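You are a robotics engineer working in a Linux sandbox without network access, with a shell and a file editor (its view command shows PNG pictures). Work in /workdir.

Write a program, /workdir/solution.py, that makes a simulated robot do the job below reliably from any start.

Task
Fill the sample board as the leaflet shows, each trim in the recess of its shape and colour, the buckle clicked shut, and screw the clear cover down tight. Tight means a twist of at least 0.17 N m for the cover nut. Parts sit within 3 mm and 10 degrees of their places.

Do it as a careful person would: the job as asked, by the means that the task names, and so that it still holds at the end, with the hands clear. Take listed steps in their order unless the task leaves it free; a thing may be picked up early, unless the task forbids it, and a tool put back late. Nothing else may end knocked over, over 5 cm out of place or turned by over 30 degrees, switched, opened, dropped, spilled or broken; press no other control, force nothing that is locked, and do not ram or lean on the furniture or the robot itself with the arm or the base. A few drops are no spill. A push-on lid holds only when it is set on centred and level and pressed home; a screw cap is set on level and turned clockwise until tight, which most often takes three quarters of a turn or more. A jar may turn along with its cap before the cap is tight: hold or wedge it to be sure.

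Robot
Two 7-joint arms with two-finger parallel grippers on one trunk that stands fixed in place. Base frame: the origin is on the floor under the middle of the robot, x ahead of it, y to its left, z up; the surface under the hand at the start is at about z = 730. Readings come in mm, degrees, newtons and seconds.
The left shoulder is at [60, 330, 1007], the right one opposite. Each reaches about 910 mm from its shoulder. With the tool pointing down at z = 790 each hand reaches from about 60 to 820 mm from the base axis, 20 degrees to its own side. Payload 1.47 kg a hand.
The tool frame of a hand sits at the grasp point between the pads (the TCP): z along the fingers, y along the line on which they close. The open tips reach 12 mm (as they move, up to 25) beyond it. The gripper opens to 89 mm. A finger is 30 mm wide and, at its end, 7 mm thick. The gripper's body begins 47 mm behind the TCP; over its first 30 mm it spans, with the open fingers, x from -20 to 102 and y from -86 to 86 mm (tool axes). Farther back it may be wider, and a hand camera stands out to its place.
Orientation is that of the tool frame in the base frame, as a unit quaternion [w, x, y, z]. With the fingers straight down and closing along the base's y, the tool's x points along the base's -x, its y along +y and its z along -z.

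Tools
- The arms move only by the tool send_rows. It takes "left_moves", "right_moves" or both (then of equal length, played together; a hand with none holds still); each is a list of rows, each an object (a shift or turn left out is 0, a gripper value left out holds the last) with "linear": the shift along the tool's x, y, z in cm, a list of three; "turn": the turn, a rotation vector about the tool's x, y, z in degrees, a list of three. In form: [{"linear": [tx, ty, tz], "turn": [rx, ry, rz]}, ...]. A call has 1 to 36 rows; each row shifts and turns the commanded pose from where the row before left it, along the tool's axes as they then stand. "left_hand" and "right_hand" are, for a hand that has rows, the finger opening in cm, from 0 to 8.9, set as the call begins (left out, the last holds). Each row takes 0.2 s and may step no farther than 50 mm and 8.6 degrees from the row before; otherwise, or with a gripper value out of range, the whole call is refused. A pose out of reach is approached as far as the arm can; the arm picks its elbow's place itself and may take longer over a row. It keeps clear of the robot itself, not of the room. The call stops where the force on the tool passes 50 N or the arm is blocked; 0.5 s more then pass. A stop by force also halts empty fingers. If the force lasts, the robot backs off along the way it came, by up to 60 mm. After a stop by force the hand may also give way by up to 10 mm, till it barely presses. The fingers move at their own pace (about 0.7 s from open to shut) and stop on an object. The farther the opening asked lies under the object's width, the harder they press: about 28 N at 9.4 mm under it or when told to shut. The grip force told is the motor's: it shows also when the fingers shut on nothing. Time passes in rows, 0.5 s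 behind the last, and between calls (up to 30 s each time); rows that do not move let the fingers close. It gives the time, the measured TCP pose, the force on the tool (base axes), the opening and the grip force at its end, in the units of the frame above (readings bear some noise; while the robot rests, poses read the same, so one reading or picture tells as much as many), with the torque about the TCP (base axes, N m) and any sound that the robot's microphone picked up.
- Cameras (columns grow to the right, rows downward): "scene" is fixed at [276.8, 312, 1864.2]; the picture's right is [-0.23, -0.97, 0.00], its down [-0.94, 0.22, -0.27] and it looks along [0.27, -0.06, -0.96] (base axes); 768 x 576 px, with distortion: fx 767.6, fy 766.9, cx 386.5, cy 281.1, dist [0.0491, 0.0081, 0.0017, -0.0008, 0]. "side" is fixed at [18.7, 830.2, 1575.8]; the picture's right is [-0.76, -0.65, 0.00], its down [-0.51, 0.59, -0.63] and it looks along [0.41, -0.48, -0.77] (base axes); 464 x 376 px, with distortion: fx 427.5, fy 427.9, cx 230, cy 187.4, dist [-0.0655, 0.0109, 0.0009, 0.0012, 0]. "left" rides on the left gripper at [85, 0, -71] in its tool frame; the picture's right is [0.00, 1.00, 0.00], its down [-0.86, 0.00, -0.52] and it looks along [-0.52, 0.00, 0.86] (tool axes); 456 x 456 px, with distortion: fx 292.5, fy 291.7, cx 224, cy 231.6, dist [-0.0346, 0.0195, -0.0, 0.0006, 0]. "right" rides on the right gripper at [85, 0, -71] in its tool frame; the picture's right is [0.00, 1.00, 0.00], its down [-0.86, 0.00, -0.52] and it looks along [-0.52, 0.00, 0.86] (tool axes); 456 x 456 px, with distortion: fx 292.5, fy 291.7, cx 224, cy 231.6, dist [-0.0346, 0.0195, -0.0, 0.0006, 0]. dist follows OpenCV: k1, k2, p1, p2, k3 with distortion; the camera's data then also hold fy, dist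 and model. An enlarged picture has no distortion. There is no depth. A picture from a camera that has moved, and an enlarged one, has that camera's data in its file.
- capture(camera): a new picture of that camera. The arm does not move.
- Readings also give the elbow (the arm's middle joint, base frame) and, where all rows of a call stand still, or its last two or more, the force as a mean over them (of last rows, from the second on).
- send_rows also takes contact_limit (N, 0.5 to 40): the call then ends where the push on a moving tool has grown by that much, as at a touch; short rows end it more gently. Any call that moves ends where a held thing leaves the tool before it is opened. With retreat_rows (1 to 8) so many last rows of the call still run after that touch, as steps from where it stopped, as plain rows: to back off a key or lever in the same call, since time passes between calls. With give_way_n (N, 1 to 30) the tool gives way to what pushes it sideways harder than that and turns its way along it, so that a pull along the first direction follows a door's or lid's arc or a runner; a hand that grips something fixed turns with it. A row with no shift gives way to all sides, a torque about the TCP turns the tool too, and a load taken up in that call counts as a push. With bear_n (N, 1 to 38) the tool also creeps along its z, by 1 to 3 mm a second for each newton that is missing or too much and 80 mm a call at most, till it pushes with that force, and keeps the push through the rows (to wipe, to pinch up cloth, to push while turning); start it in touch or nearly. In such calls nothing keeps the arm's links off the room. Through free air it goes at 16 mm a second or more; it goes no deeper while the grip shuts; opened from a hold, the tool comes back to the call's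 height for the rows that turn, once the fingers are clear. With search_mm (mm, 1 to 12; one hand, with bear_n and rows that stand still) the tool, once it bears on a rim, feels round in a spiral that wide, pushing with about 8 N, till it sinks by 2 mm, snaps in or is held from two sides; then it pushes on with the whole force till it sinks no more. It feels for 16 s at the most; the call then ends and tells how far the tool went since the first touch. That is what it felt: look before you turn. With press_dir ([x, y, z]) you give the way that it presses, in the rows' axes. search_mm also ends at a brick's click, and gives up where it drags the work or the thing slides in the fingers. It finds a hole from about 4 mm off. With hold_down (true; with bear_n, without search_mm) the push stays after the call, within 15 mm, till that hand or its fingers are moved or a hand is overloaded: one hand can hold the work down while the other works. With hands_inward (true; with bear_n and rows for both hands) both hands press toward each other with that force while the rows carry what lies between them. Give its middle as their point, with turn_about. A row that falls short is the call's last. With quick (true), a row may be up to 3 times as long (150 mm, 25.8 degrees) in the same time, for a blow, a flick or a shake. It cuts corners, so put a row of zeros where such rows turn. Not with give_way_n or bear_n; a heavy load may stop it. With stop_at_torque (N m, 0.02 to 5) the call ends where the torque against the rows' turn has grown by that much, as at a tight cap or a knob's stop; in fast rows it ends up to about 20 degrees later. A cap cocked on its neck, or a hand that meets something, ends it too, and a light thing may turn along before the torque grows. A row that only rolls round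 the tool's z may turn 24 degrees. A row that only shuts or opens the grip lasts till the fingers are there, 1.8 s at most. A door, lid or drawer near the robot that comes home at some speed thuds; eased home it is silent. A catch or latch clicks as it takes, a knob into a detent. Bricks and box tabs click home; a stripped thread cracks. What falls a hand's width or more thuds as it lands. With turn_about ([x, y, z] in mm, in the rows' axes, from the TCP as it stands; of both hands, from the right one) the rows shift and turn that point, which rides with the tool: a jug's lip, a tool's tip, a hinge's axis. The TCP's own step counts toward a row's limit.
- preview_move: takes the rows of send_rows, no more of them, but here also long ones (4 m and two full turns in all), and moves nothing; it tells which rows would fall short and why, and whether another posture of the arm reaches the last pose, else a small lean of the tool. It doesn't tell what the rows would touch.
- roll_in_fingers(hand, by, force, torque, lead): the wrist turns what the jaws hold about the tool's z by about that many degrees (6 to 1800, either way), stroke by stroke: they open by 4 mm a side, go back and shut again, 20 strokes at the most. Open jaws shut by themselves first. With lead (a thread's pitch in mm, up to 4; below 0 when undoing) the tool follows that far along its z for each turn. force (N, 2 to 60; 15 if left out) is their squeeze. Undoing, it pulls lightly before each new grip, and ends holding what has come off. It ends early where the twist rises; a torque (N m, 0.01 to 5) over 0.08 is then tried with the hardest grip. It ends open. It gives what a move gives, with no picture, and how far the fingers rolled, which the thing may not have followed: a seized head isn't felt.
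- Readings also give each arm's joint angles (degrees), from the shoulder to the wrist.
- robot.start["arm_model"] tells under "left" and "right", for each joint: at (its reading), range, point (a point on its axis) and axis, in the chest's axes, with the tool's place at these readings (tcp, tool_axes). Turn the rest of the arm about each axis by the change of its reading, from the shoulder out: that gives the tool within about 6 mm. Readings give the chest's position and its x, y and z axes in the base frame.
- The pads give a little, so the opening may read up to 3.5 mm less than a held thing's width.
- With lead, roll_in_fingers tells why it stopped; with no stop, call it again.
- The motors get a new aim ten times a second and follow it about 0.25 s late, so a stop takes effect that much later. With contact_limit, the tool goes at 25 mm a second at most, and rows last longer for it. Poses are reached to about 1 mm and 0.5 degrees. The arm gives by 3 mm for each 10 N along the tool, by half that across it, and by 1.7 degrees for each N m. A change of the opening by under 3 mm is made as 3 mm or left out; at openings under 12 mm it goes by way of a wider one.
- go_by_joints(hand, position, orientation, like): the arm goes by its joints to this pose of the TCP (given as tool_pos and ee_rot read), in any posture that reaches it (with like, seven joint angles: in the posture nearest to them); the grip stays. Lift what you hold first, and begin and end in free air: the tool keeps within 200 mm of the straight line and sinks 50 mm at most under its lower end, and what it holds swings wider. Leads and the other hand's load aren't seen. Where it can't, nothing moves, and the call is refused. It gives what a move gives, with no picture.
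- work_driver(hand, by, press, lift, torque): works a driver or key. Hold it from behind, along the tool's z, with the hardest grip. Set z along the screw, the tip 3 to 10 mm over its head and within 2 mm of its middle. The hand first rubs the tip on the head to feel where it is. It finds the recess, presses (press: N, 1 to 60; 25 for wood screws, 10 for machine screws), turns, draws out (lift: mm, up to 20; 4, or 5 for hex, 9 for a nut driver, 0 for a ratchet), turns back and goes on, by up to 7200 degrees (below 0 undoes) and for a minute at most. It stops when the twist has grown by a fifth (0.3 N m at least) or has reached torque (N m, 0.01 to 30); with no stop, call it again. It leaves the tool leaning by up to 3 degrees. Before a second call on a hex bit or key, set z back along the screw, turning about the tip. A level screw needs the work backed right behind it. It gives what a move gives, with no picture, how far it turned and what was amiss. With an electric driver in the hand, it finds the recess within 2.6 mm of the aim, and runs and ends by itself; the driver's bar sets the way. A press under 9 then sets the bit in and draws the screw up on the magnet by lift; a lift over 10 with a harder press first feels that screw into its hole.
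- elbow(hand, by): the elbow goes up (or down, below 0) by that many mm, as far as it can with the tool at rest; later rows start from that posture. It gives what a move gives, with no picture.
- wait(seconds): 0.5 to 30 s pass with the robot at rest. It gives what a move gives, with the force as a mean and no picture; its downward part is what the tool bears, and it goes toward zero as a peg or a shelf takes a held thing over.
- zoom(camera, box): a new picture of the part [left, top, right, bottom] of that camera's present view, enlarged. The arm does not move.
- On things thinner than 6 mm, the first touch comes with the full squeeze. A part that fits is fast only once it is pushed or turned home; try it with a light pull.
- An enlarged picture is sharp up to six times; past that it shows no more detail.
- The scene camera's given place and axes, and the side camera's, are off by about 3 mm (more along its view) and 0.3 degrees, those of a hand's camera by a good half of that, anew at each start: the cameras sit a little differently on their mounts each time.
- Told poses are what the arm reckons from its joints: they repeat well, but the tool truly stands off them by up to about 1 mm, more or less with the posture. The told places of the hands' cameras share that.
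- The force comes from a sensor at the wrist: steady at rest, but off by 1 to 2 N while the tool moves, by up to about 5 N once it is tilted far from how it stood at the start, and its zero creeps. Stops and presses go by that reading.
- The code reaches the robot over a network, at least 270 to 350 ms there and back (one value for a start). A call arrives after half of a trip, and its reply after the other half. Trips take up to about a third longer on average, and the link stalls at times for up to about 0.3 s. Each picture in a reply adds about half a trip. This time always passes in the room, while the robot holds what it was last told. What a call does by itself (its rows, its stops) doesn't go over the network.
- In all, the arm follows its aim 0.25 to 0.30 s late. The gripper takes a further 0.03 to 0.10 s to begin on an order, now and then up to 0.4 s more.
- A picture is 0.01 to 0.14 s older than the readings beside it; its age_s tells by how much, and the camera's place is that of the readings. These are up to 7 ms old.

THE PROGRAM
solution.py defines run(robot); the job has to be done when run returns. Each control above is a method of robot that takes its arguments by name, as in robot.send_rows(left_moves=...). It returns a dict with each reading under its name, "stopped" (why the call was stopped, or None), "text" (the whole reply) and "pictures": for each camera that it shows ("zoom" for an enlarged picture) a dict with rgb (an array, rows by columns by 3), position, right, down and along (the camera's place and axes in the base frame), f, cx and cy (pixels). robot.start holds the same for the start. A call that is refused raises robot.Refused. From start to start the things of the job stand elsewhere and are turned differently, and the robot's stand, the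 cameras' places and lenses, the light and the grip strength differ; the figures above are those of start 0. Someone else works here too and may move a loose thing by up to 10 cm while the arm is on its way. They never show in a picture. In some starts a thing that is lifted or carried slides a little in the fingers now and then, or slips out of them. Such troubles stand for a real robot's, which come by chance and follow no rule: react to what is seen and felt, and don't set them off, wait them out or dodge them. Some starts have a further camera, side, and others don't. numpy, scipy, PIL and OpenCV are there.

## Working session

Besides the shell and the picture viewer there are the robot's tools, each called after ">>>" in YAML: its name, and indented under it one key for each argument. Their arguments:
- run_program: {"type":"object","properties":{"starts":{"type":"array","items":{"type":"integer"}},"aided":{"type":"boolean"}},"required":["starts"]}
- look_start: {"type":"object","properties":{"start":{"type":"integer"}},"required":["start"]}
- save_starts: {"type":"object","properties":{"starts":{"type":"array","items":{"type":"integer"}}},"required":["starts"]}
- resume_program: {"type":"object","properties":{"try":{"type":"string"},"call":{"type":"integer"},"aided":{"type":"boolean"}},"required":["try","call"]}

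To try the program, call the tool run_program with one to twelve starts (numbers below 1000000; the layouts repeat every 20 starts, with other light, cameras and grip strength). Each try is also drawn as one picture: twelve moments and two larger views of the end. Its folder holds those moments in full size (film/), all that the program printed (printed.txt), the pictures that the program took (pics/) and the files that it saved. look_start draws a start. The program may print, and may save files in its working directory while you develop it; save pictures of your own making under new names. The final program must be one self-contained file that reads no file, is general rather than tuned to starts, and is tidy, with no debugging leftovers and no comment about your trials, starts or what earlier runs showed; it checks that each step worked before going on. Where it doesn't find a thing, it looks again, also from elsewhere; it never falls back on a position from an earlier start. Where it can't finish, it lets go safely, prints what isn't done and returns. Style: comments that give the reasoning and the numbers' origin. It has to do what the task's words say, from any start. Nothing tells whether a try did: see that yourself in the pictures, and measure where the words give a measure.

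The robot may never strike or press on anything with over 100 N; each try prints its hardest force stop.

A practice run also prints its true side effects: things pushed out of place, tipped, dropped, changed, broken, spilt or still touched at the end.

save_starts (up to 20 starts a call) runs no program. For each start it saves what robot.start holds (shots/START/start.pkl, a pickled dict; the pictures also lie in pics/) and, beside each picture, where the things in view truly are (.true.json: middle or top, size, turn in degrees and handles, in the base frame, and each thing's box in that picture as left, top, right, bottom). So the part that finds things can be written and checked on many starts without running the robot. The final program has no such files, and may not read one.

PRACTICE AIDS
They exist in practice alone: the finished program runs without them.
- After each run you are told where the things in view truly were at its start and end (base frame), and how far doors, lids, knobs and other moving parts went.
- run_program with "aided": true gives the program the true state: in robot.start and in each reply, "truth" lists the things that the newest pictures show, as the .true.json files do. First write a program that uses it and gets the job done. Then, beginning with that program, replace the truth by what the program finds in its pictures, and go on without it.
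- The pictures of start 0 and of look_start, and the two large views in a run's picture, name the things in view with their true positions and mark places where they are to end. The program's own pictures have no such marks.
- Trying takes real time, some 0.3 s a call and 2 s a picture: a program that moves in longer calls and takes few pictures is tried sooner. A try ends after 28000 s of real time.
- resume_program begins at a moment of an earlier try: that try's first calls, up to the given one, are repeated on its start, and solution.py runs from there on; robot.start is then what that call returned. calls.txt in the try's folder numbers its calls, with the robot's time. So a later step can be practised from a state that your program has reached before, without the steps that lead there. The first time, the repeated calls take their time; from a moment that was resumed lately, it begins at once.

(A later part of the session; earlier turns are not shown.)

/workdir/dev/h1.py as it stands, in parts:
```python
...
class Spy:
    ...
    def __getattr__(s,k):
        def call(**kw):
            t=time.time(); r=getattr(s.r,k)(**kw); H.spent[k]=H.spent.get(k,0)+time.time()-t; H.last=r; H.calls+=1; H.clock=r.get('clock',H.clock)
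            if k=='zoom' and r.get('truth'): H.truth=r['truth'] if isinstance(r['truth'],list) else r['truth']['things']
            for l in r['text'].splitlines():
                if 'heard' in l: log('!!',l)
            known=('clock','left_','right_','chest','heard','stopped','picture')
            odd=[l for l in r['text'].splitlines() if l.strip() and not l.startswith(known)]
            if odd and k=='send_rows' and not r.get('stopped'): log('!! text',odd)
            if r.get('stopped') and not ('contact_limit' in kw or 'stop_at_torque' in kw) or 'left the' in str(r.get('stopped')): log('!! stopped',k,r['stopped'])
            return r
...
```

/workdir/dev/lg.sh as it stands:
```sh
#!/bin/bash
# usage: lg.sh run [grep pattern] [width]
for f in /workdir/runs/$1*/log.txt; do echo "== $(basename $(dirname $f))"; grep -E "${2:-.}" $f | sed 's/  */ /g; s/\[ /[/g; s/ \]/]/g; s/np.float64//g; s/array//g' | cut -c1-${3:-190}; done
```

```bash
cd /workdir; dev/lg.sh 024 '!!|real' 230 | grep -v "PRINT Setback" | awk '{k=$0; sub(/^ *[0-9]+ [0-9]+/,"",k); sub(/sup .*/,"",k); if(k!=p)print; p=k}'
```

```text
== 024_start40
 16 50 !! text ["left joints allow a turn about the tool's z of: [80.0, -260.0]"]
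 21 58 !! text ["left joints allow a turn about the tool's z of: [260.0, -80.0]"]
 26 66 !! text ["left joints allow a turn about the tool's z of: [250.0, -230.0]"]
 36 104 !! text ["left joints allow a turn about the tool's z of: [140.0, -240.0]"]
 38 108 !! text ["left joints allow a turn about the tool's z of: [70.0, -310.0]"]
 45 121 !! text ["left joints allow a turn about the tool's z of: [150.0, -220.0]"]
 50 131 !! text ["left joints allow a turn about the tool's z of: [170.0, -210.0]"]
 52 135 !! text ["left joints allow a turn about the tool's z of: [240.0, -140.0]"]
 54 138 !! text ["left joints allow a turn about the tool's z of: [250.0, -140.0]"]
 55 140 !! text ["left joints allow a turn about the tool's z of: [250.0, -150.0]"]
 59 148 !! text ["left joints allow a turn about the tool's z of: [310.0, -110.0]"]
 67 160 !! text ["left joints allow a turn about the tool's z of: [240.0, -180.0]"]
 69 165 !! text ["left joints allow a turn about the tool's z of: [190.0, -190.0]"]
 71 170 !! text ["left joints allow a turn about the tool's z of: [120.0, -260.0]"]
 78 187 !! text ["left joints allow a turn about the tool's z of: [290.0, -130.0]"]
 79 189 !! text ["left joints allow a turn about the tool's z of: [310.0, -110.0]"]
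 87 201 !! text ["left joints allow a turn about the tool's z of: [240.0, -180.0]"]
 89 206 !! text ["left joints allow a turn about the tool's z of: [200.0, -140.0]"]
 91 211 !! text ["left joints allow a turn about the tool's z of: [270.0, -70.0]"]
 93 214 !! text ["left joints allow a turn about the tool's z of: [320.0, -80.0]"]
 98 223 !! text ["left joints allow a turn about the tool's z of: [310.0, -120.0]"]
 106 236 !! text ["left joints allow a turn about the tool's z of: [240.0, -190.0]"]
 108 243 !! text ["left joints allow a turn about the tool's z of: [160.0, -240.0]"]
 110 247 !! text ["left joints allow a turn about the tool's z of: [230.0, -170.0]"]
 112 251 !! text ["left joints allow a turn about the tool's z of: [230.0, -200.0]"]
 117 261 !! text ["left joints allow a turn about the tool's z of: [300.0, -120.0]"]
 125 273 !! text ["left joints allow a turn about the tool's z of: [230.0, -190.0]"]
 127 278 !! text ["left joints allow a turn about the tool's z of: [240.0, -110.0]"]
 129 282 !! text ["left joints allow a turn about the tool's z of: [310.0, -40.0]"]
 131 286 !! text ["left joints allow a turn about the tool's z of: [310.0, -30.0]"]
 132 287 !! text ["left joints allow a turn about the tool's z of: [320.0, -30.0]"]
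 135 290 !! text ["left joints allow a turn about the tool's z of: [310.0, -30.0]"]
 136 295 !! text ["left joints allow a turn about the tool's z of: [290.0, -130.0]"]
 139 298 !! text ["left joints allow a turn about the tool's z of: [300.0, -130.0]"]
 144 307 !! text ["left joints allow a turn about the tool's z of: [230.0, -200.0]"]
 145 307 !! NOT seated white rope lock [-1. -0.19 0.89] yaw -0.7 tilt 2.6 truth err [-1.59 -0.4 -1.44] 0 tilt 3 sup [0.8] view 46
 146 310 !! text ["left joints allow a turn about the tool's z of: [220.0, -200.0]"]
 148 314 !! text ["left joints allow a turn about the tool's z of: [290.0, -130.0]"]
 163 338 !! text ["left joints allow a turn about the tool's z of: [220.0, -200.0]"]
 164 338 !! NOT seated white rope lock [-2.55 -0.23 1.32] yaw 0.2 tilt 3.4 truth err [-0.88 -0.06 -1.06] 0 tilt 5 sup [0.81] view 53
 165 340 !! text ["left joints allow a turn about the tool's z of: [220.0, -200.0]"]
 167 345 !! text ["left joints allow a turn about the tool's z of: [290.0, -130.0]"]
 182 367 !! text ["left joints allow a turn about the tool's z of: [220.0, -200.0]"]
 183 367 !! SETBACK in seat_trim no hand can get at the 38 mm strap ring sup [] view 60
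 184 374 !! text ["left joints allow a turn about the tool's z of: [250.0, -230.0]"]
 193 374 !! SETBACK in seat_trim no hand can get at the 38 mm strap ring sup [] view 61
 257 440 !! text ["left joints allow a turn about the tool's z of: [260.0, -130.0]"]
 260 446 !! text ["left joints allow a turn about the tool's z of: [330.0, -60.0]"]
 263 451 !! text ["left joints allow a turn about the tool's z of: [330.0, -70.0]"]
 266 454 !! text ["left joints allow a turn about the tool's z of: [330.0, -60.0]"]
 267 457 !! text ["left joints allow a turn about the tool's z of: [320.0, -110.0]"]
 270 460 !! text ["left joints allow a turn about the tool's z of: [320.0, -120.0]"]
 273 465 !! text ["left joints allow a turn about the tool's z of: [310.0, -80.0]"]
 275 469 !! text ["left joints allow a turn about the tool's z of: [240.0, -150.0]"]
 277 473 !! text ["left joints allow a turn about the tool's z of: [260.0, -160.0]"]
 279 477 !! text ["left joints allow a turn about the tool's z of: [330.0, -90.0]"]
 286 488 !! text ["left joints allow a turn about the tool's z of: [310.0, -120.0]"]
 292 496 !! text ["left joints allow a turn about the tool's z of: [310.0, -80.0]"]
 294 500 !! text ["left joints allow a turn about the tool's z of: [240.0, -150.0]"]
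 296 505 !! text ["left joints allow a turn about the tool's z of: [260.0, -130.0]"]
 298 510 !! text ["left joints allow a turn about the tool's z of: [330.0, -60.0]"]
 300 513 !! text ["left joints allow a turn about the tool's z of: [340.0, -90.0]"]
 305 521 !! text ["left joints allow a turn about the tool's z of: [310.0, -130.0]"]
 311 530 !! text ["left joints allow a turn about the tool's z of: [300.0, -90.0]"]
 313 534 !! text ["left joints allow a turn about the tool's z of: [230.0, -160.0]"]
 315 539 !! text ["left joints allow a turn about the tool's z of: [270.0, -140.0]"]
 317 543 !! text ["left joints allow a turn about the tool's z of: [340.0, -70.0]"]
 324 555 !! text ["left joints allow a turn about the tool's z of: [300.0, -130.0]"]
 330 563 !! text ["left joints allow a turn about the tool's z of: [300.0, -100.0]"]
 332 567 !! text ["left joints allow a turn about the tool's z of: [230.0, -170.0]"]
 334 573 !! text ["left joints allow a turn about the tool's z of: [270.0, -150.0]"]
 336 577 !! text ["left joints allow a turn about the tool's z of: [340.0, -80.0]"]
 343 590 !! text ["left joints allow a turn about the tool's z of: [290.0, -140.0]"]
 349 598 !! text ["left joints allow a turn about the tool's z of: [260.0, -140.0]"]
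 351 602 !! text ["left joints allow a turn about the tool's z of: [190.0, -210.0]"]
 353 609 !! text ["left joints allow a turn about the tool's z of: [200.0, -220.0]"]
 355 614 !! text ["left joints allow a turn about the tool's z of: [270.0, -150.0]"]
 362 626 !! text ["left joints allow a turn about the tool's z of: [190.0, -170.0]"]
 385 659 !! text ["left joints allow a turn about the tool's z of: [230.0, -170.0]"]
 386 661 !! text ["left joints allow a turn about the tool's z of: [180.0, -160.0]"]
 388 664 !! text ["left joints allow a turn about the tool's z of: [110.0, -230.0]"]
 390 671 !! text ["left joints allow a turn about the tool's z of: [160.0, -260.0]"]
 392 675 !! text ["left joints allow a turn about the tool's z of: [90.0, -330.0]"]
 394 685 !! text ["left joints allow a turn about the tool's z of: [330.0, -90.0]"]
 395 687 !! text ["left joints allow a turn about the tool's z of: [360.0, -50.0]"]
 400 698 !! text ["left joints allow a turn about the tool's z of: [260.0, -130.0]"]
 406 707 !! text ["left joints allow a turn about the tool's z of: [260.0, -80.0]"]
 408 711 !! text ["left joints allow a turn about the tool's z of: [190.0, -150.0]"]
 410 718 !! text ["left joints allow a turn about the tool's z of: [130.0, -300.0]"]
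 412 723 !! text ["left joints allow a turn about the tool's z of: [60.0, -360.0]"]
 414 733 !! text ["left joints allow a turn about the tool's z of: [300.0, -130.0]"]
 415 736 !! text ["left joints allow a turn about the tool's z of: [360.0, -50.0]"]
 416 739 !! text ["left joints allow a turn about the tool's z of: [360.0, -40.0]"]
 419 742 !! text ["left joints allow a turn about the tool's z of: [360.0, -50.0]"]
 420 745 !! text ["left joints allow a turn about the tool's z of: [260.0, -90.0]"]
 425 752 !! text ["left joints allow a turn about the tool's z of: [300.0, -90.0]"]
 426 753 !! text ["left joints allow a turn about the tool's z of: [260.0, -90.0]"]
 428 757 !! text ["left joints allow a turn about the tool's z of: [190.0, -160.0]"]
 430 764 !! text ["left joints allow a turn about the tool's z of: [140.0, -270.0]"]
 432 768 !! text ["left joints allow a turn about the tool's z of: [80.0, -340.0]"]
 434 774 !! text ["left joints allow a turn about the tool's z of: [160.0, -250.0]"]
 439 788 !! text ["left joints allow a turn about the tool's z of: [250.0, -100.0]"]
 442 790 !! text ["left joints allow a turn about the tool's z of: [260.0, -100.0]"]
 444 794 !! text ["left joints allow a turn about the tool's z of: [260.0, -140.0]"]
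 445 796 !! text ["left joints allow a turn about the tool's z of: [250.0, -90.0]"]
 447 800 !! text ["left joints allow a turn about the tool's z of: [180.0, -160.0]"]
 449 806 !! text ["left joints allow a turn about the tool's z of: [240.0, -130.0]"]
 451 810 !! text ["left joints allow a turn about the tool's z of: [310.0, -60.0]"]
 458 822 !! text ["left joints allow a turn about the tool's z of: [290.0, -110.0]"]
 463 830 !! text ["left joints allow a turn about the tool's z of: [330.0, -110.0]"]
 464 831 !! text ["left joints allow a turn about the tool's z of: [290.0, -70.0]"]
 465 837 !! text ["left joints allow a turn about the tool's z of: [110.0, -290.0]"]
 466 839 !! text ["left joints allow a turn about the tool's z of: [150.0, -290.0]"]
 467 842 !! text ["left joints allow a turn about the tool's z of: [110.0, -290.0]"]
 468 843 !! text ["left joints allow a turn about the tool's z of: [100.0, -290.0]"]
 469 845 !! text ["left joints allow a turn about the tool's z of: [100.0, -240.0]"]
 471 849 !! text ["left joints allow a turn about the tool's z of: [170.0, -170.0]"]
 473 853 !! text ["left joints allow a turn about the tool's z of: [190.0, -170.0]"]
 474 855 !! text ["left joints allow a turn about the tool's z of: [190.0, -210.0]"]
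 476 858 !! heard: snap
 476 858 !! text ["left joints allow a turn about the tool's z of: [190.0, -210.0]"]
 479 862 !! text ["left joints allow a turn about the tool's z of: [190.0, -170.0]"]
 480 863 !! text ["left joints allow a turn about the tool's z of: [180.0, -160.0]"]
 482 868 !! text ["left joints allow a turn about the tool's z of: [110.0, -230.0]"]
 484 873 !! text ["left joints allow a turn about the tool's z of: [170.0, -170.0]"]
 486 877 !! text ["left joints allow a turn about the tool's z of: [240.0, -100.0]"]
 488 884 !! text ["left joints allow a turn about the tool's z of: [250.0, -170.0]"]
 488 884 !! PRINT Not done: 38 mm strap ring, cover, far cover nut, near cover nut.
 488 884 real 1046 {'zoom': 187, 'go_by_joints': 6, 'send_rows': 521} cpu 134
== 024_start41
 16 52 !! text ["left joints allow a turn about the tool's z of: [80.0, -310.0]"]
 21 61 !! text ["left joints allow a turn about the tool's z of: [260.0, -130.0]"]
 26 69 !! text ["left joints allow a turn about the tool's z of: [250.0, -230.0]"]
 36 107 !! text ["left joints allow a turn about the tool's z of: [230.0, -150.0]"]
 39 112 !! text ["left joints allow a turn about the tool's z of: [160.0, -220.0]"]
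 41 116 !! text ["left joints allow a turn about the tool's z of: [170.0, -230.0]"]
 43 120 !! text ["left joints allow a turn about the tool's z of: [160.0, -270.0]"]
 47 129 !! text ["left joints allow a turn about the tool's z of: [340.0, -90.0]"]
 53 138 !! text ["left joints allow a turn about the tool's z of: [340.0, -60.0]"]
 55 142 !! text ["left joints allow a turn about the tool's z of: [270.0, -160.0]"]
 57 147 !! text ["left joints allow a turn about the tool's z of: [220.0, -10.0]"]
 59 151 !! text ["left joints allow a turn about the tool's z of: [290.0, 0.0]"]
 62 157 !! text ["left joints allow a turn about the tool's z of: [290.0, -10.0]"]
 65 160 !! text ["left joints allow a turn about the tool's z of: [290.0, 0.0]"]
 66 165 !! text ["left joints allow a turn about the tool's z of: [330.0, -100.0]"]
 72 173 !! text ["left joints allow a turn about the tool's z of: [330.0, -60.0]"]
 74 177 !! text ["left joints allow a turn about the tool's z of: [260.0, -130.0]"]
 76 185 !! text ["left joints allow a turn about the tool's z of: [130.0, -290.0]"]
 78 189 !! text ["left joints allow a turn about the tool's z of: [60.0, -360.0]"]
 86 208 !! text ["left joints allow a turn about the tool's z of: [270.0, -120.0]"]
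 87 210 !! text ["left joints allow a turn about the tool's z of: [290.0, -100.0]"]
 90 212 !! text ["left joints allow a turn about the tool's z of: [330.0, -100.0]"]
 93 218 !! text ["left joints allow a turn about the tool's z of: [290.0, -100.0]"]
 95 221 !! text ["left joints allow a turn about the tool's z of: [220.0, -170.0]"]
 97 227 !! text ["left joints allow a turn about the tool's z of: [240.0, -150.0]"]
 99 231 !! text ["left joints allow a turn about the tool's z of: [170.0, -210.0]"]
 101 234 !! text ["left joints allow a turn about the tool's z of: [170.0, -220.0]"]
 106 247 !! text ["left joints allow a turn about the tool's z of: [280.0, -110.0]"]
 109 249 !! text ["left joints allow a turn about the tool's z of: [320.0, -110.0]"]
 112 255 !! text ["left joints allow a turn about the tool's z of: [280.0, -110.0]"]
 114 259 !! text ["left joints allow a turn about the tool's z of: [210.0, -180.0]"]
 116 265 !! text ["left joints allow a turn about the tool's z of: [240.0, -100.0]"]
 118 269 !! text ["left joints allow a turn about the tool's z of: [170.0, -170.0]"]
 120 273 !! text ["left joints allow a turn about the tool's z of: [170.0, -180.0]"]
 121 274 !! text ["left joints allow a turn about the tool's z of: [180.0, -220.0]"]
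 124 278 !! text ["left joints allow a turn about the tool's z of: [170.0, -180.0]"]
 125 283 !! stopped send_rows stopped in row 23 (left hand): the held thing left the tool; the commanded pose is now the measured one
 125 283 !! SETBACK in pass_over the white rope lock has slipped sup [] view 39
 125 283 !! goal [489.01 251.8 58.94] yaw -89.9 tilt 180.0 at [456.6 180.8 63.7] yaw -120.2 tilt 179.9 [53.1 10.9 -31.9 138.1 10.8 33.2 72.4] polar [-10.33 436.08 58.94 280.41 0.03 0.01] 'clock: 283.2\nleft_tool_pos: [456.6, 180.8
 126 290 !! text ["left joints allow a turn about the tool's z of: [250.0, -170.0]"]
 136 305 !! text ["left joints allow a turn about the tool's z of: [170.0, -210.0]"]
 138 309 !! text ["left joints allow a turn about the tool's z of: [240.0, -140.0]"]
 141 314 !! text ["left joints allow a turn about the tool's z of: [250.0, -140.0]"]
 144 318 !! text ["left joints allow a turn about the tool's z of: [240.0, -140.0]"]
 145 320 !! text ["left joints allow a turn about the tool's z of: [270.0, -120.0]"]
 148 323 !! text ["left joints allow a turn about the tool's z of: [280.0, -120.0]"]
< truncated lines 179-1696 >
...50.0, -170.0]"]
 274 564 !! text ["left joints allow a turn about the tool's z of: [240.0, -130.0]"]
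 276 568 !! text ["left joints allow a turn about the tool's z of: [310.0, -60.0]"]
 283 580 !! text ["left joints allow a turn about the tool's z of: [320.0, -110.0]"]
 291 592 !! text ["left joints allow a turn about the tool's z of: [250.0, -180.0]"]
 293 595 !! text ["left joints allow a turn about the tool's z of: [250.0, -150.0]"]
 295 599 !! text ["left joints allow a turn about the tool's z of: [310.0, -80.0]"]
 297 602 !! text ["left joints allow a turn about the tool's z of: [320.0, -80.0]"]
 302 610 !! text ["left joints allow a turn about the tool's z of: [310.0, -110.0]"]
 310 622 !! text ["left joints allow a turn about the tool's z of: [240.0, -180.0]"]
 312 626 !! text ["left joints allow a turn about the tool's z of: [260.0, -160.0]"]
 314 631 !! text ["left joints allow a turn about the tool's z of: [330.0, -90.0]"]
 316 634 !! text ["left joints allow a turn about the tool's z of: [330.0, -80.0]"]
 317 636 !! text ["left joints allow a turn about the tool's z of: [330.0, -90.0]"]
 321 642 !! text ["left joints allow a turn about the tool's z of: [310.0, -120.0]"]
 329 655 !! text ["left joints allow a turn about the tool's z of: [240.0, -190.0]"]
 331 660 !! text ["left joints allow a turn about the tool's z of: [260.0, -130.0]"]
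 333 664 !! text ["left joints allow a turn about the tool's z of: [330.0, -60.0]"]
 340 676 !! text ["left joints allow a turn about the tool's z of: [300.0, -120.0]"]
 349 689 !! text ["left joints allow a turn about the tool's z of: [270.0, -120.0]"]
 351 692 !! text ["left joints allow a turn about the tool's z of: [200.0, -190.0]"]
 353 698 !! text ["left joints allow a turn about the tool's z of: [260.0, -140.0]"]
 355 702 !! text ["left joints allow a turn about the tool's z of: [330.0, -70.0]"]
 362 715 !! text ["left joints allow a turn about the tool's z of: [300.0, -130.0]"]
 370 728 !! text ["left joints allow a turn about the tool's z of: [230.0, -200.0]"]
 372 734 !! text ["left joints allow a turn about the tool's z of: [280.0, -140.0]"]
 374 738 !! text ["left joints allow a turn about the tool's z of: [350.0, -70.0]"]
 381 750 !! text ["left joints allow a turn about the tool's z of: [320.0, -110.0]"]
 387 758 !! text ["left joints allow a turn about the tool's z of: [280.0, -110.0]"]
 389 762 !! text ["left joints allow a turn about the tool's z of: [210.0, -180.0]"]
 391 769 !! text ["left joints allow a turn about the tool's z of: [100.0, -290.0]"]
 394 774 !! text ["left joints allow a turn about the tool's z of: [30.0, -360.0]"]
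 401 791 !! text ["left joints allow a turn about the tool's z of: [250.0, -140.0]"]
 402 792 !! text ["left joints allow a turn about the tool's z of: [270.0, -120.0]"]
 407 799 !! text ["left joints allow a turn about the tool's z of: [310.0, -120.0]"]
 408 801 !! text ["left joints allow a turn about the tool's z of: [270.0, -120.0]"]
 410 805 !! text ["left joints allow a turn about the tool's z of: [200.0, -190.0]"]
 412 813 !! text ["left joints allow a turn about the tool's z of: [90.0, -250.0]"]
 414 817 !! text ["left joints allow a turn about the tool's z of: [20.0, -320.0]"]
 416 821 !! text ["left joints allow a turn about the tool's z of: [20.0, -330.0]"]
 417 823 !! text ["left joints allow a turn about the tool's z of: [20.0, -360.0]"]
 421 835 !! text ["left joints allow a turn about the tool's z of: [260.0, -130.0]"]
 422 836 !! text ["left joints allow a turn about the tool's z of: [270.0, -120.0]"]
 427 843 !! text ["left joints allow a turn about the tool's z of: [270.0, -130.0]"]
 428 844 !! text ["left joints allow a turn about the tool's z of: [260.0, -120.0]"]
 430 848 !! text ["left joints allow a turn about the tool's z of: [190.0, -190.0]"]
 432 853 !! text ["left joints allow a turn about the tool's z of: [170.0, -210.0]"]
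 434 858 !! text ["left joints allow a turn about the tool's z of: [240.0, -140.0]"]
 437 863 !! text ["left joints allow a turn about the tool's z of: [240.0, -130.0]"]
 443 873 !! stopped send_rows stopped in row 16 (left hand): the held thing left the tool; the commanded pose is now the measured one
 443 873 !! SETBACK in pass_over the orange toggle has slipped sup [] view 139
 443 873 !! goal [445.03 -61.27 43.88] yaw 90.0 tilt 165.3 at [446.5 -61.6 52.1] yaw 90.3 tilt 165.5 [23.3 27.2 20.1 119.7 4.4 24.9 -53.] polar [-45.45 548.73 43.88 135.47 -10.37 -10.44] 'clock: 873.2\nleft_tool_pos: [446.5, -61.6
 444 881 !! text ["left joints allow a turn about the tool's z of: [230.0, -190.0]"]
 445 883 !! text ["left joints allow a turn about the tool's z of: [250.0, -180.0]"]
 455 899 !! text ["left joints allow a turn about the tool's z of: [300.0, -160.0]"]
 458 905 !! text ["left joints allow a turn about the tool's z of: [360.0, -90.0]"]
 460 908 !! text ["left joints allow a turn about the tool's z of: [360.0, -60.0]"]
 465 921 !! text ["left joints allow a turn about the tool's z of: [170.0, -260.0]"]
 470 931 !! text ["left joints allow a turn about the tool's z of: [240.0, -180.0]"]
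 472 935 !! text ["left joints allow a turn about the tool's z of: [170.0, -250.0]"]
 479 950 !! text ["left joints allow a turn about the tool's z of: [340.0, -10.0]"]
 483 956 !! text ["left joints allow a turn about the tool's z of: [330.0, -10.0]"]
 484 962 !! text ["left joints allow a turn about the tool's z of: [150.0, -280.0]"]
 486 966 !! text ["left joints allow a turn about the tool's z of: [80.0, -350.0]"]
 488 970 !! text ["left joints allow a turn about the tool's z of: [70.0, -360.0]"]
 493 984 !! text ["left joints allow a turn about the tool's z of: [230.0, -170.0]"]
 494 989 !! text ["left joints allow a turn about the tool's z of: [270.0, -130.0]"]
 497 991 !! text ["left joints allow a turn about the tool's z of: [300.0, -130.0]"]
 500 997 !! text ["left joints allow a turn about the tool's z of: [260.0, -90.0]"]
 502 1001 !! text ["left joints allow a turn about the tool's z of: [190.0, -160.0]"]
 504 1008 !! text ["left joints allow a turn about the tool's z of: [250.0, -180.0]"]
 505 1016 !! text ["right joints allow a turn about the tool's z of: [210.0, -190.0]"]
 508 1021 !! text ["right joints allow a turn about the tool's z of: [270.0, -120.0]"]
 512 1027 !! SETBACK in take the buckle plug is not where it was sup [0.1] view 156
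 513 1035 !! text ["right joints allow a turn about the tool's z of: [180.0, -250.0]"]
 523 1051 !! text ["right joints allow a turn about the tool's z of: [190.0, -200.0]"]
 525 1055 !! text ["right joints allow a turn about the tool's z of: [260.0, -130.0]"]
 532 1069 !! text ["right joints allow a turn about the tool's z of: [170.0, -260.0]"]
 537 1083 !! text ["right joints allow a turn about the tool's z of: [170.0, -250.0]"]
 538 1092 !! text ["left joints allow a turn about the tool's z of: [180.0, -240.0]"]
 541 1097 !! text ["left joints allow a turn about the tool's z of: [250.0, -170.0]"]
 548 1110 !! text ["left joints allow a turn about the tool's z of: [330.0, -100.0]"]
 555 1126 !! text ["left joints allow a turn about the tool's z of: [150.0, -280.0]"]
 559 1134 !! text ["left joints allow a turn about the tool's z of: [110.0, -280.0]"]
 561 1138 !! text ["left joints allow a turn about the tool's z of: [180.0, -210.0]"]
 563 1142 !! text ["left joints allow a turn about the tool's z of: [230.0, -200.0]"]
 566 1147 !! heard: snap
 566 1147 !! text ["left joints allow a turn about the tool's z of: [230.0, -200.0]"]
 570 1152 !! text ["left joints allow a turn about the tool's z of: [200.0, -200.0]"]
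 572 1156 !! text ["left joints allow a turn about the tool's z of: [130.0, -270.0]"]
 574 1162 !! text ["left joints allow a turn about the tool's z of: [180.0, -220.0]"]
 576 1166 !! text ["left joints allow a turn about the tool's z of: [250.0, -150.0]"]
 578 1169 !! text ["left joints allow a turn about the tool's z of: [260.0, -90.0]"]
 583 1178 !! text ["left joints allow a turn about the tool's z of: [80.0, -270.0]"]
 588 1186 !! text ["left joints allow a turn about the tool's z of: [180.0, -210.0]"]
 590 1190 !! text ["left joints allow a turn about the tool's z of: [250.0, -140.0]"]
 592 1193 !! text ["left joints allow a turn about the tool's z of: [260.0, -120.0]"]
 597 1202 !! text ["left joints allow a turn about the tool's z of: [80.0, -300.0]"]
 607 1217 !! text ["left joints allow a turn about the tool's z of: [260.0, -120.0]"]
 613 1225 !! text ["left joints allow a turn about the tool's z of: [360.0, -60.0]"]
 618 1234 !! text ["left joints allow a turn about the tool's z of: [280.0, -110.0]"]
 623 1237 !! text ["left joints allow a turn about the tool's z of: [310.0, -110.0]"]
 634 1252 !! text ["left joints allow a turn about the tool's z of: [260.0, -90.0]"]
 639 1261 !! text ["left joints allow a turn about the tool's z of: [80.0, -270.0]"]
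 644 1267 !! text ["left joints allow a turn about the tool's z of: [100.0, -260.0]"]
 646 1272 !! text ["left joints allow a turn about the tool's z of: [20.0, -330.0]"]
 648 1276 !! text ["left joints allow a turn about the tool's z of: [20.0, -320.0]"]
 653 1289 !! text ["left joints allow a turn about the tool's z of: [290.0, -110.0]"]
 654 1291 !! text ["left joints allow a turn about the tool's z of: [300.0, -90.0]"]
 658 1295 !! text ["left joints allow a turn about the tool's z of: [310.0, -80.0]"]
 663 1304 !! text ["left joints allow a turn about the tool's z of: [280.0, -110.0]"]
 665 1306 !! text ["left joints allow a turn about the tool's z of: [350.0, -40.0]"]
 670 1317 !! text ["left joints allow a turn about the tool's z of: [50.0, -340.0]"]
 672 1321 !! text ["left joints allow a turn about the tool's z of: [280.0, -110.0]"]
 674 1324 !! text ["left joints allow a turn about the tool's z of: [350.0, -40.0]"]
 679 1333 !! text ["left joints allow a turn about the tool's z of: [50.0, -340.0]"]
 681 1338 !! text ["left joints allow a turn about the tool's z of: [280.0, -110.0]"]
 683 1340 !! text ["left joints allow a turn about the tool's z of: [350.0, -40.0]"]
 688 1350 !! text ["left joints allow a turn about the tool's z of: [50.0, -340.0]"]
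 690 1354 !! text ["left joints allow a turn about the tool's z of: [280.0, -110.0]"]
 692 1357 !! text ["left joints allow a turn about the tool's z of: [350.0, -40.0]"]
 696 1365 !! text ["left joints allow a turn about the tool's z of: [50.0, -340.0]"]
 698 1370 !! text ["left joints allow a turn about the tool's z of: [280.0, -110.0]"]
 700 1372 !! text ["left joints allow a turn about the tool's z of: [350.0, -40.0]"]
 704 1379 !! text ["left joints allow a turn about the tool's z of: [50.0, -340.0]"]
 706 1384 !! text ["left joints allow a turn about the tool's z of: [280.0, -110.0]"]
 708 1386 !! text ["left joints allow a turn about the tool's z of: [350.0, -40.0]"]
 712 1394 !! text ["left joints allow a turn about the tool's z of: [50.0, -340.0]"]
 714 1398 !! text ["left joints allow a turn about the tool's z of: [280.0, -110.0]"]
 716 1401 !! text ["left joints allow a turn about the tool's z of: [350.0, -40.0]"]
 720 1411 !! text ["left joints allow a turn about the tool's z of: [50.0, -340.0]"]
 722 1416 !! text ["left joints allow a turn about the tool's z of: [280.0, -110.0]"]
 724 1418 !! text ["left joints allow a turn about the tool's z of: [350.0, -40.0]"]
 729 1425 !! text ["left joints allow a turn about the tool's z of: [280.0, -110.0]"]
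 732 1429 !! text ["left joints allow a turn about the tool's z of: [350.0, -40.0]"]
 737 1438 !! text ["left joints allow a turn about the tool's z of: [330.0, -60.0]"]
 738 1439 !! text ["left joints allow a turn about the tool's z of: [280.0, -110.0]"]
 740 1441 !! text ["left joints allow a turn about the tool's z of: [350.0, -40.0]"]
 747 1456 !! text ["left joints allow a turn about the tool's z of: [140.0, -280.0]"]
 749 1461 !! text ["left joints allow a turn about the tool's z of: [70.0, -350.0]"]
 756 1478 !! text ["left joints allow a turn about the tool's z of: [210.0, -150.0]"]
 757 1482 !! text ["left joints allow a turn about the tool's z of: [260.0, -80.0]"]
 760 1485 !! text ["left joints allow a turn about the tool's z of: [260.0, -90.0]"]
 767 1496 !! text ["left joints allow a turn about the tool's z of: [330.0, -20.0]"]
 772 1506 !! text ["left joints allow a turn about the tool's z of: [30.0, -320.0]"]
 774 1510 !! text ["left joints allow a turn about the tool's z of: [260.0, -90.0]"]
 776 1512 !! text ["left joints allow a turn about the tool's z of: [330.0, -20.0]"]
 781 1521 !! text ["left joints allow a turn about the tool's z of: [30.0, -320.0]"]
 783 1526 !! text ["left joints allow a turn about the tool's z of: [260.0, -90.0]"]
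 785 1528 !! text ["left joints allow a turn about the tool's z of: [330.0, -20.0]"]
 790 1536 !! text ["left joints allow a turn about the tool's z of: [30.0, -320.0]"]
 792 1541 !! text ["left joints allow a turn about the tool's z of: [260.0, -90.0]"]
 794 1543 !! text ["left joints allow a turn about the tool's z of: [330.0, -20.0]"]
 798 1551 !! text ["left joints allow a turn about the tool's z of: [30.0, -320.0]"]
 800 1555 !! text ["left joints allow a turn about the tool's z of: [260.0, -90.0]"]
 802 1558 !! text ["left joints allow a turn about the tool's z of: [330.0, -20.0]"]
 806 1566 !! text ["left joints allow a turn about the tool's z of: [30.0, -320.0]"]
 808 1570 !! text ["left joints allow a turn about the tool's z of: [260.0, -90.0]"]
 810 1572 !! text ["left joints allow a turn about the tool's z of: [330.0, -20.0]"]
 814 1582 !! text ["left joints allow a turn about the tool's z of: [30.0, -320.0]"]
 816 1587 !! text ["left joints allow a turn about the tool's z of: [260.0, -90.0]"]
 818 1589 !! text ["left joints allow a turn about the tool's z of: [330.0, -20.0]"]
 822 1598 !! text ["left joints allow a turn about the tool's z of: [30.0, -320.0]"]
 824 1604 !! text ["left joints allow a turn about the tool's z of: [260.0, -90.0]"]
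 826 1606 !! text ["left joints allow a turn about the tool's z of: [330.0, -20.0]"]
 831 1612 !! text ["left joints allow a turn about the tool's z of: [270.0, -80.0]"]
 832 1613 !! text ["left joints allow a turn about the tool's z of: [260.0, -90.0]"]
 834 1616 !! text ["left joints allow a turn about the tool's z of: [330.0, -20.0]"]
 839 1623 !! text ["left joints allow a turn about the tool's z of: [310.0, -40.0]"]
 840 1624 !! text ["left joints allow a turn about the tool's z of: [260.0, -90.0]"]
 842 1626 !! text ["left joints allow a turn about the tool's z of: [330.0, -20.0]"]
 847 1634 !! text ["left joints allow a turn about the tool's z of: [310.0, -40.0]"]
 848 1640 !! text ["left joints allow a turn about the tool's z of: [250.0, -170.0]"]
 848 1640 !! PRINT The board is filled and its cover is tight.
 848 1640 real 2295 {'zoom': 234, 'go_by_joints': 6, 'send_rows': 1686, 'elbow': 5} cpu 163
```

```bash
cd /workdir && sed -i '/!! text \["[a-z]* joints allow[^"]*"\]$/d' runs/024*/log.txt && sed -i "s/known=('clock','left_','right_',/known=('clock','left_','right_','left joints','right joints',/" dev/h1.py && cat > dev/ev.sh <<'E'
#!/bin/bash
# usage: ev.sh run [width] : the events of a run
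/workdir/dev/lg.sh $1 '!!|real' 400 | grep -vE "PRINT Setback|heard: snap|!! goal|left the tool" | sed -E 's/truth err.*(sup)/\1/; s/!! //; s/SETBACK //; s/\{.*\}//' | awk '{k=$0; sub(/^ *[0-9]+ [0-9]+/,"",k); sub(/sup .*/,"",k); if(k!=p)print; p=k}' | cut -c1-${2:-150} | head -${3:-90}
E
chmod +x dev/ev.sh; dev/ev.sh 024
```

```text
== 024_start40
 145 307 NOT seated white rope lock [-1. -0.19 0.89] yaw -0.7 tilt 2.6 sup [0.8] view 46
 164 338 NOT seated white rope lock [-2.55 -0.23 1.32] yaw 0.2 tilt 3.4 sup [0.81] view 53
 183 367 in seat_trim no hand can get at the 38 mm strap ring sup [] view 60
 488 884 PRINT Not done: 38 mm strap ring, cover, far cover nut, near cover nut.
 488 884 real 1046  cpu 134
== 024_start41
 125 283 in pass_over the white rope lock has slipped sup [] view 39
 154 333 NOT seated white rope lock [-3.22 0.06 1.54] yaw -0.1 tilt 4.1 sup [0.78] view 47
 173 364 NOT seated white rope lock [-2.67 -0.36 1.5] yaw 0.0 tilt 3.7 sup [0.77] view 54
 192 394 NOT seated white rope lock [-2.15 0.46 1.4] yaw 1.0 tilt 3.5 sup [0.72] view 61
 211 424 NOT seated white rope lock [-2.31 -0.66 1.33] yaw 0.1 tilt 3.6 sup [0.74] view 68
 211 424 in seat_trim it does not go into its recess sup [] view 68
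 226 451 NOT seated white rope lock [-2.45 -0.58 1.57] yaw 0.7 tilt 3.9 sup [0.74] view 71
 245 481 NOT seated white rope lock [-2.61 -0.55 1.35] yaw 0.4 tilt 3.4 sup [0.75] view 78
 264 512 NOT seated white rope lock [-2.29 -0.36 1.34] yaw 0.4 tilt 3.5 sup [0.76] view 85
 283 541 NOT seated white rope lock [-1.83 -0.01 1.57] yaw 0.2 tilt 3.7 sup [0.77] view 92
 453 836 in pass_over the pink toggle has slipped sup [] view 151
 628 1193 in see_hold the cover has slid in the fingers sup [] view 195
 903 1688 PRINT The board is filled and its cover is tight.
 903 1688 real 2502  cpu 176
== 024_start42
 84 177 NOT seated green rope lock [-1.18 0.08 0.78] yaw 0.6 tilt 2.5 sup [0.71] view 22
 181 379 NOT seated white rope lock [-2.34 0.22 1.24] yaw 0.3 tilt 3.4 sup [0.78] view 53
 309 610 NOT seated 25 mm ladder buckle [-2.08 -0.53 0.97] yaw 0.0 tilt 6.1 sup [0.8] view 98
 349 670 NOT seated 25 mm ladder buckle [-2.05 -0.52 1.01] yaw -0.7 tilt 6.2 sup [0.76] view 105
 372 709 in locate the 20 mm ladder buckle is not where it was sup [0.05, 0.06, 0.06, 0.27] view 114
 480 931 in seat_trim no hand can get at the orange toggle sup [] view 146
 559 1022 in locate the buckle plug is not where it was sup [0.01, 0.01, 0.01, 0.12] view 156
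 612 1134 PRINT Not done: orange toggle, cover, far cover nut, near cover nut.
 612 1134 real 1327  cpu 158
== 024_start43
 327 642 in take the purple toggle is not where it was sup [0.07] view 102
 536 1019 in lay_cover its holes do not find the studs sup [] view 149
 728 1411 text ['right hand out of reach, approached as far as the arm can: row 4 (row 4: joint 1 at its end (1 is at the shoulder); short by 32.0 mm 
 728 1411 in pass_over the right hand did not get where it should sup [] view 188
 741 1446 text ['right hand out of reach, approached as far as the arm can: row 4 (row 4: joint 1 at its end (1 is at the shoulder); short by 31.0 mm 
 741 1446 in pass_over the right hand did not get where it should sup [] view 189
 754 1477 text ['right hand out of reach, approached as far as the arm can: row 4 (row 4: joint 1 at its end (1 is at the shoulder); short by 33.0 mm 
 754 1477 in pass_over the right hand did not get where it should sup [] view 190
 767 1509 text ['right hand out of reach, approached as far as the arm can: row 4 (row 4: joint 1 at its end (1 is at the shoulder); short by 33.0 mm 
 767 1509 in pass_over the right hand did not get where it should sup [] view 191
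 780 1540 text ['right hand out of reach, approached as far as the arm can: row 4 (row 4: joint 1 at its end (1 is at the shoulder); short by 32.0 mm 
 780 1540 in pass_over the right hand did not get where it should sup [] view 192
 793 1572 text ['right hand out of reach, approached as far as the arm can: row 4 (row 4: joint 1 at its end (1 is at the shoulder); short by 33.0 mm 
 793 1572 in pass_over the right hand did not get where it should sup [] view 193
 806 1605 text ['right hand out of reach, approached as far as the arm can: row 4 (row 4: joint 1 at its end (1 is at the shoulder); short by 31.0 mm 
 806 1605 in pass_over the right hand did not get where it should sup [] view 194
 819 1637 text ['right hand out of reach, approached as far as the arm can: row 4 (row 4: joint 1 at its end (1 is at the shoulder); short by 31.0 mm 
 819 1637 in pass_over the right hand did not get where it should sup [] view 195
 821 1647 PRINT Not done: near cover nut.
 821 1647 real 2048  cpu 203
== 024_start44
 99 223 in pass_over the yellow rope lock has slipped sup [] view 28
 361 733 in pass_over the purple toggle has slipped sup [] view 115
 749 1482 PRINT The board is filled and its cover is tight.
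 749 1482 real 2201  cpu 144
== 024_start45
 140 306 in pass_over the white rope lock has slipped sup [] view 42
 170 364 NOT seated white rope lock [-2.66 -0.28 1.39] yaw 0.7 tilt 3.4 sup [0.76] view 50
 189 393 NOT seated white rope lock [-1.75 -0.88 1.23] yaw -0.1 tilt 3.2 sup [0.75] view 57
 336 639 in pass_over the buckle socket has slipped sup [] view 109
 389 767 text ['left hand out of reach, approached as far as the arm can: row 4 (row 4: joint 1 at its end (1 is at the shoulder); short by 33.0 mm an
 389 767 in pass_over the left hand did not get where it should sup [] view 120
 402 794 text ['left hand out of reach, approached as far as the arm can: row 4 (row 4: joint 1 at its end (1 is at the shoulder); short by 32.0 mm an
 402 794 in pass_over the left hand did not get where it should sup [] view 121
 415 821 text ['left hand out of reach, approached as far as the arm can: row 4 (row 4: joint 1 at its end (1 is at the shoulder); short by 33.0 mm an
 415 821 in pass_over the left hand did not get where it should sup [] view 122
 428 848 text ['left hand out of reach, approached as far as the arm can: row 4 (row 4: joint 1 at its end (1 is at the shoulder); short by 32.0 mm an
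 428 848 in pass_over the left hand did not get where it should sup [] view 123
 441 875 text ['left hand out of reach, approached as far as the arm can: row 4 (row 4: joint 1 at its end (1 is at the shoulder); short by 33.0 mm an
 441 875 in pass_over the left hand did not get where it should sup [] view 124
 454 903 text ['left hand out of reach, approached as far as the arm can: row 4 (row 4: joint 1 at its end (1 is at the shoulder); short by 34.0 mm an
 454 903 in pass_over the left hand did not get where it should sup [] view 125
 467 930 text ['left hand out of reach, approached as far as the arm can: row 4 (row 4: joint 1 at its end (1 is at the shoulder); short by 31.0 mm an
 467 930 in pass_over the left hand did not get where it should sup [] view 126
 480 957 text ['left hand out of reach, approached as far as the arm can: row 4 (row 4: joint 1 at its end (1 is at the shoulder); short by 33.0 mm an
 480 957 in pass_over the left hand did not get where it should sup [] view 127
 514 1022 NOT seated purple toggle [-0.06 -0.42 -0.58] yaw -172.1 tilt 0.3 sup [0.77] view 135
 574 1160 text ['left hand out of reach, approached as far as the arm can: row 5 (row 5: joint 1 at its end (1 is at the shoulder); short by 8.0 mm an
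 574 1160 in pass_over the left hand did not get where it should sup [] view 152
 587 1188 text ['left hand out of reach, approached as far as the arm can: row 5 (row 5: joint 1 at its end (1 is at the shoulder); short by 5.0 mm an
 587 1188 in pass_over the left hand did not get where it should sup [] view 153
 600 1216 text ['left hand out of reach, approached as far as the arm can: row 5 (row 5: joint 1 at its end (1 is at the shoulder); short by 5.0 mm an
 600 1216 in pass_over the left hand did not get where it should sup [] view 154
 613 1243 text ['left hand out of reach, approached as far as the arm can: row 5 (row 5: joint 1 at its end (1 is at the shoulder); short by 5.0 mm an
 613 1243 in pass_over the left hand did not get where it should sup [] view 155
 626 1270 text ['left hand out of reach, approached as far as the arm can: row 5 (row 5: joint 1 at its end (1 is at the shoulder); short by 5.0 mm an
 626 1270 in pass_over the left hand did not get where it should sup [] view 156
 639 1297 text ['left hand out of reach, approached as far as the arm can: row 5 (row 5: joint 1 at its end (1 is at the shoulder); short by 4.0 mm an
```

```bash
cd /workdir && sed -i 's/|left the tool"/|left the tool|!! text"/' dev/ev.sh; dev/ev.sh 024_start46; dev/ev.sh 024_start47; for s in 43 45 46; do grep -m1 -A2 "out of reach" runs/024_start$s/log.txt | sed 's/  */ /g' | cut -c1-330; done;  grep -m1 -A2 "row 5 (row" runs/024_start45/log.txt | sed 's/  */ /g' | cut -c1-330
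```

```text
== 024_start46
 187 429 in locate the 38 mm strap ring is not where it was sup [0.01, 0.01, 0.01, 0.15] view 54
 411 924 in pass_over the left hand did not get where it should sup [] view 116
 752 1650 PRINT Not done: pink toggle, orange toggle, buckle plug, cover, far cover nut, near cover nut.
 752 1650 real 1626  cpu 195
== 024_start47
 46 114 in pass_over the blue rope lock has slipped sup [] view 11
 47 115 in pass_over the left hand did not get where it should sup [] view 11
 61 141 NOT seated blue rope lock [0.24 -3.4 -0.13] yaw -0.6 tilt 2.1 sup [0.8] view 14
 184 414 in pass_over the white rope lock has slipped sup [] view 51
 213 465 NOT seated white rope lock [-1.91 -0.22 1.] yaw -1.2 tilt 4.2 sup [0.8] view 59
 232 494 NOT seated white rope lock [-2.32 0.62 1.19] yaw -1.2 tilt 3.9 sup [0.8] view 66
 443 873 in pass_over the orange toggle has slipped sup [] view 139
 512 1027 in take the buckle plug is not where it was sup [0.1] view 156
 848 1640 PRINT The board is filled and its cover is tight.
 848 1640 real 2295  cpu 163
 728 1411 !! text ['right hand out of reach, approached as far as the arm can: row 4 (row 4: joint 1 at its end (1 is at the shoulder); short by 32.0 mm and 4.0 degrees)', "right joints allow a turn about the tool's z of: [160.0, -180.0]"]
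 728 1411 !! SETBACK in pass_over the right hand did not get where it should sup [] view 188
 728 1411 !! goal [231.33 318.75 73.87] yaw -70.9 tilt 180.0 at [476.9 104.5 122.8] yaw -106.9 tilt 179.7 [175.4 -74.7 -91.6 87. -74.4 89.3 9. ] polar [ 75.2 670.9 73.87 213.88 -0. 0. ] 'clock: 1410.9\nleft_tool_pos: [173.8, 640.4, 1050.7]\nleft_ee_rot: [0.0, 0.819, 0.574, 0.001]\nleft_wrist_force: [0.2, -0.1, 0.6]\nleft_moment:
 389 767 !! text ['left hand out of reach, approached as far as the arm can: row 4 (row 4: joint 1 at its end (1 is at the shoulder); short by 33.0 mm and 4.0 degrees)', "left joints allow a turn about the tool's z of: [180.0, -170.0]"]
 389 767 !! SETBACK in pass_over the left hand did not get where it should sup [] view 120
 389 767 !! goal [ 370.52 -229.82 79. ] yaw 82.9 tilt 180.0 at [ 478.4 -104.9 106. ] yaw 101.8 tilt 179.6 [175.2 -78. -90.6 87.8 -78.3 89.7 4.8] polar [-60.97 640.27 79. 143.84 0. 0. ] 'clock: 766.8\nleft_tool_pos: [478.4, -104.9, 836.0]\nleft_ee_rot: [-0.001, 0.776, -0.631, 0.003]\nleft_wrist_force: [0.5, 0.6, 0.0]\nleft_moment
 411 924 !! text ['left hand out of reach, approached as far as the arm can: row 4 (row 4: joint 1 at its end (1 is at the shoulder); short by 24.0 mm and 3.0 degrees)', "left joints allow a turn about the tool's z of: [170.0, -170.0]"]
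 411 924 !! SETBACK in pass_over the left hand did not get where it should sup [] view 116
 411 924 !! goal [ 445.95 -130.21 79. ] yaw 92.4 tilt 180.0 at [ 459.2 -111.2 82.7] yaw 95.1 tilt 179.7 [175.4 -79.9 -91.7 90.5 -79.7 88.3 0.7] polar [-50.01 600.77 79. 142.45 0. 0. ] 'clock: 923.9\nleft_tool_pos: [459.2, -111.2, 812.7]\nleft_ee_rot: [0.002, 0.738, -0.675, -0.002]\nleft_wrist_force: [-0.2, 0.1, -0.3]\nleft_momen
 574 1160 !! text ['left hand out of reach, approached as far as the arm can: row 5 (row 5: joint 1 at its end (1 is at the shoulder); short by 8.0 mm and 1.0 degrees)', "left joints allow a turn about the tool's z of: [190.0, -160.0]"]
 574 1160 !! SETBACK in pass_over the left hand did not get where it should sup [] view 152
 574 1160 !! goal [ 351. -149.09 70.96] yaw 94.4 tilt 180.0 at [ 377.2 -124. 78.2] yaw 98.7 tilt 179.8 [175.2 -82.6 -88.7 101.9 -82.5 89.6 15.9] polar [-58.71 560.65 70.96 153.14 -0. 0. ] 'clock: 1160.3\nleft_tool_pos: [377.2, -124.0, 808.2]\nleft_ee_rot: [0.001, 0.759, -0.652, 0.001]\nleft_wrist_force: [0.6, 0.2, 0.2]\nleft_mom
```

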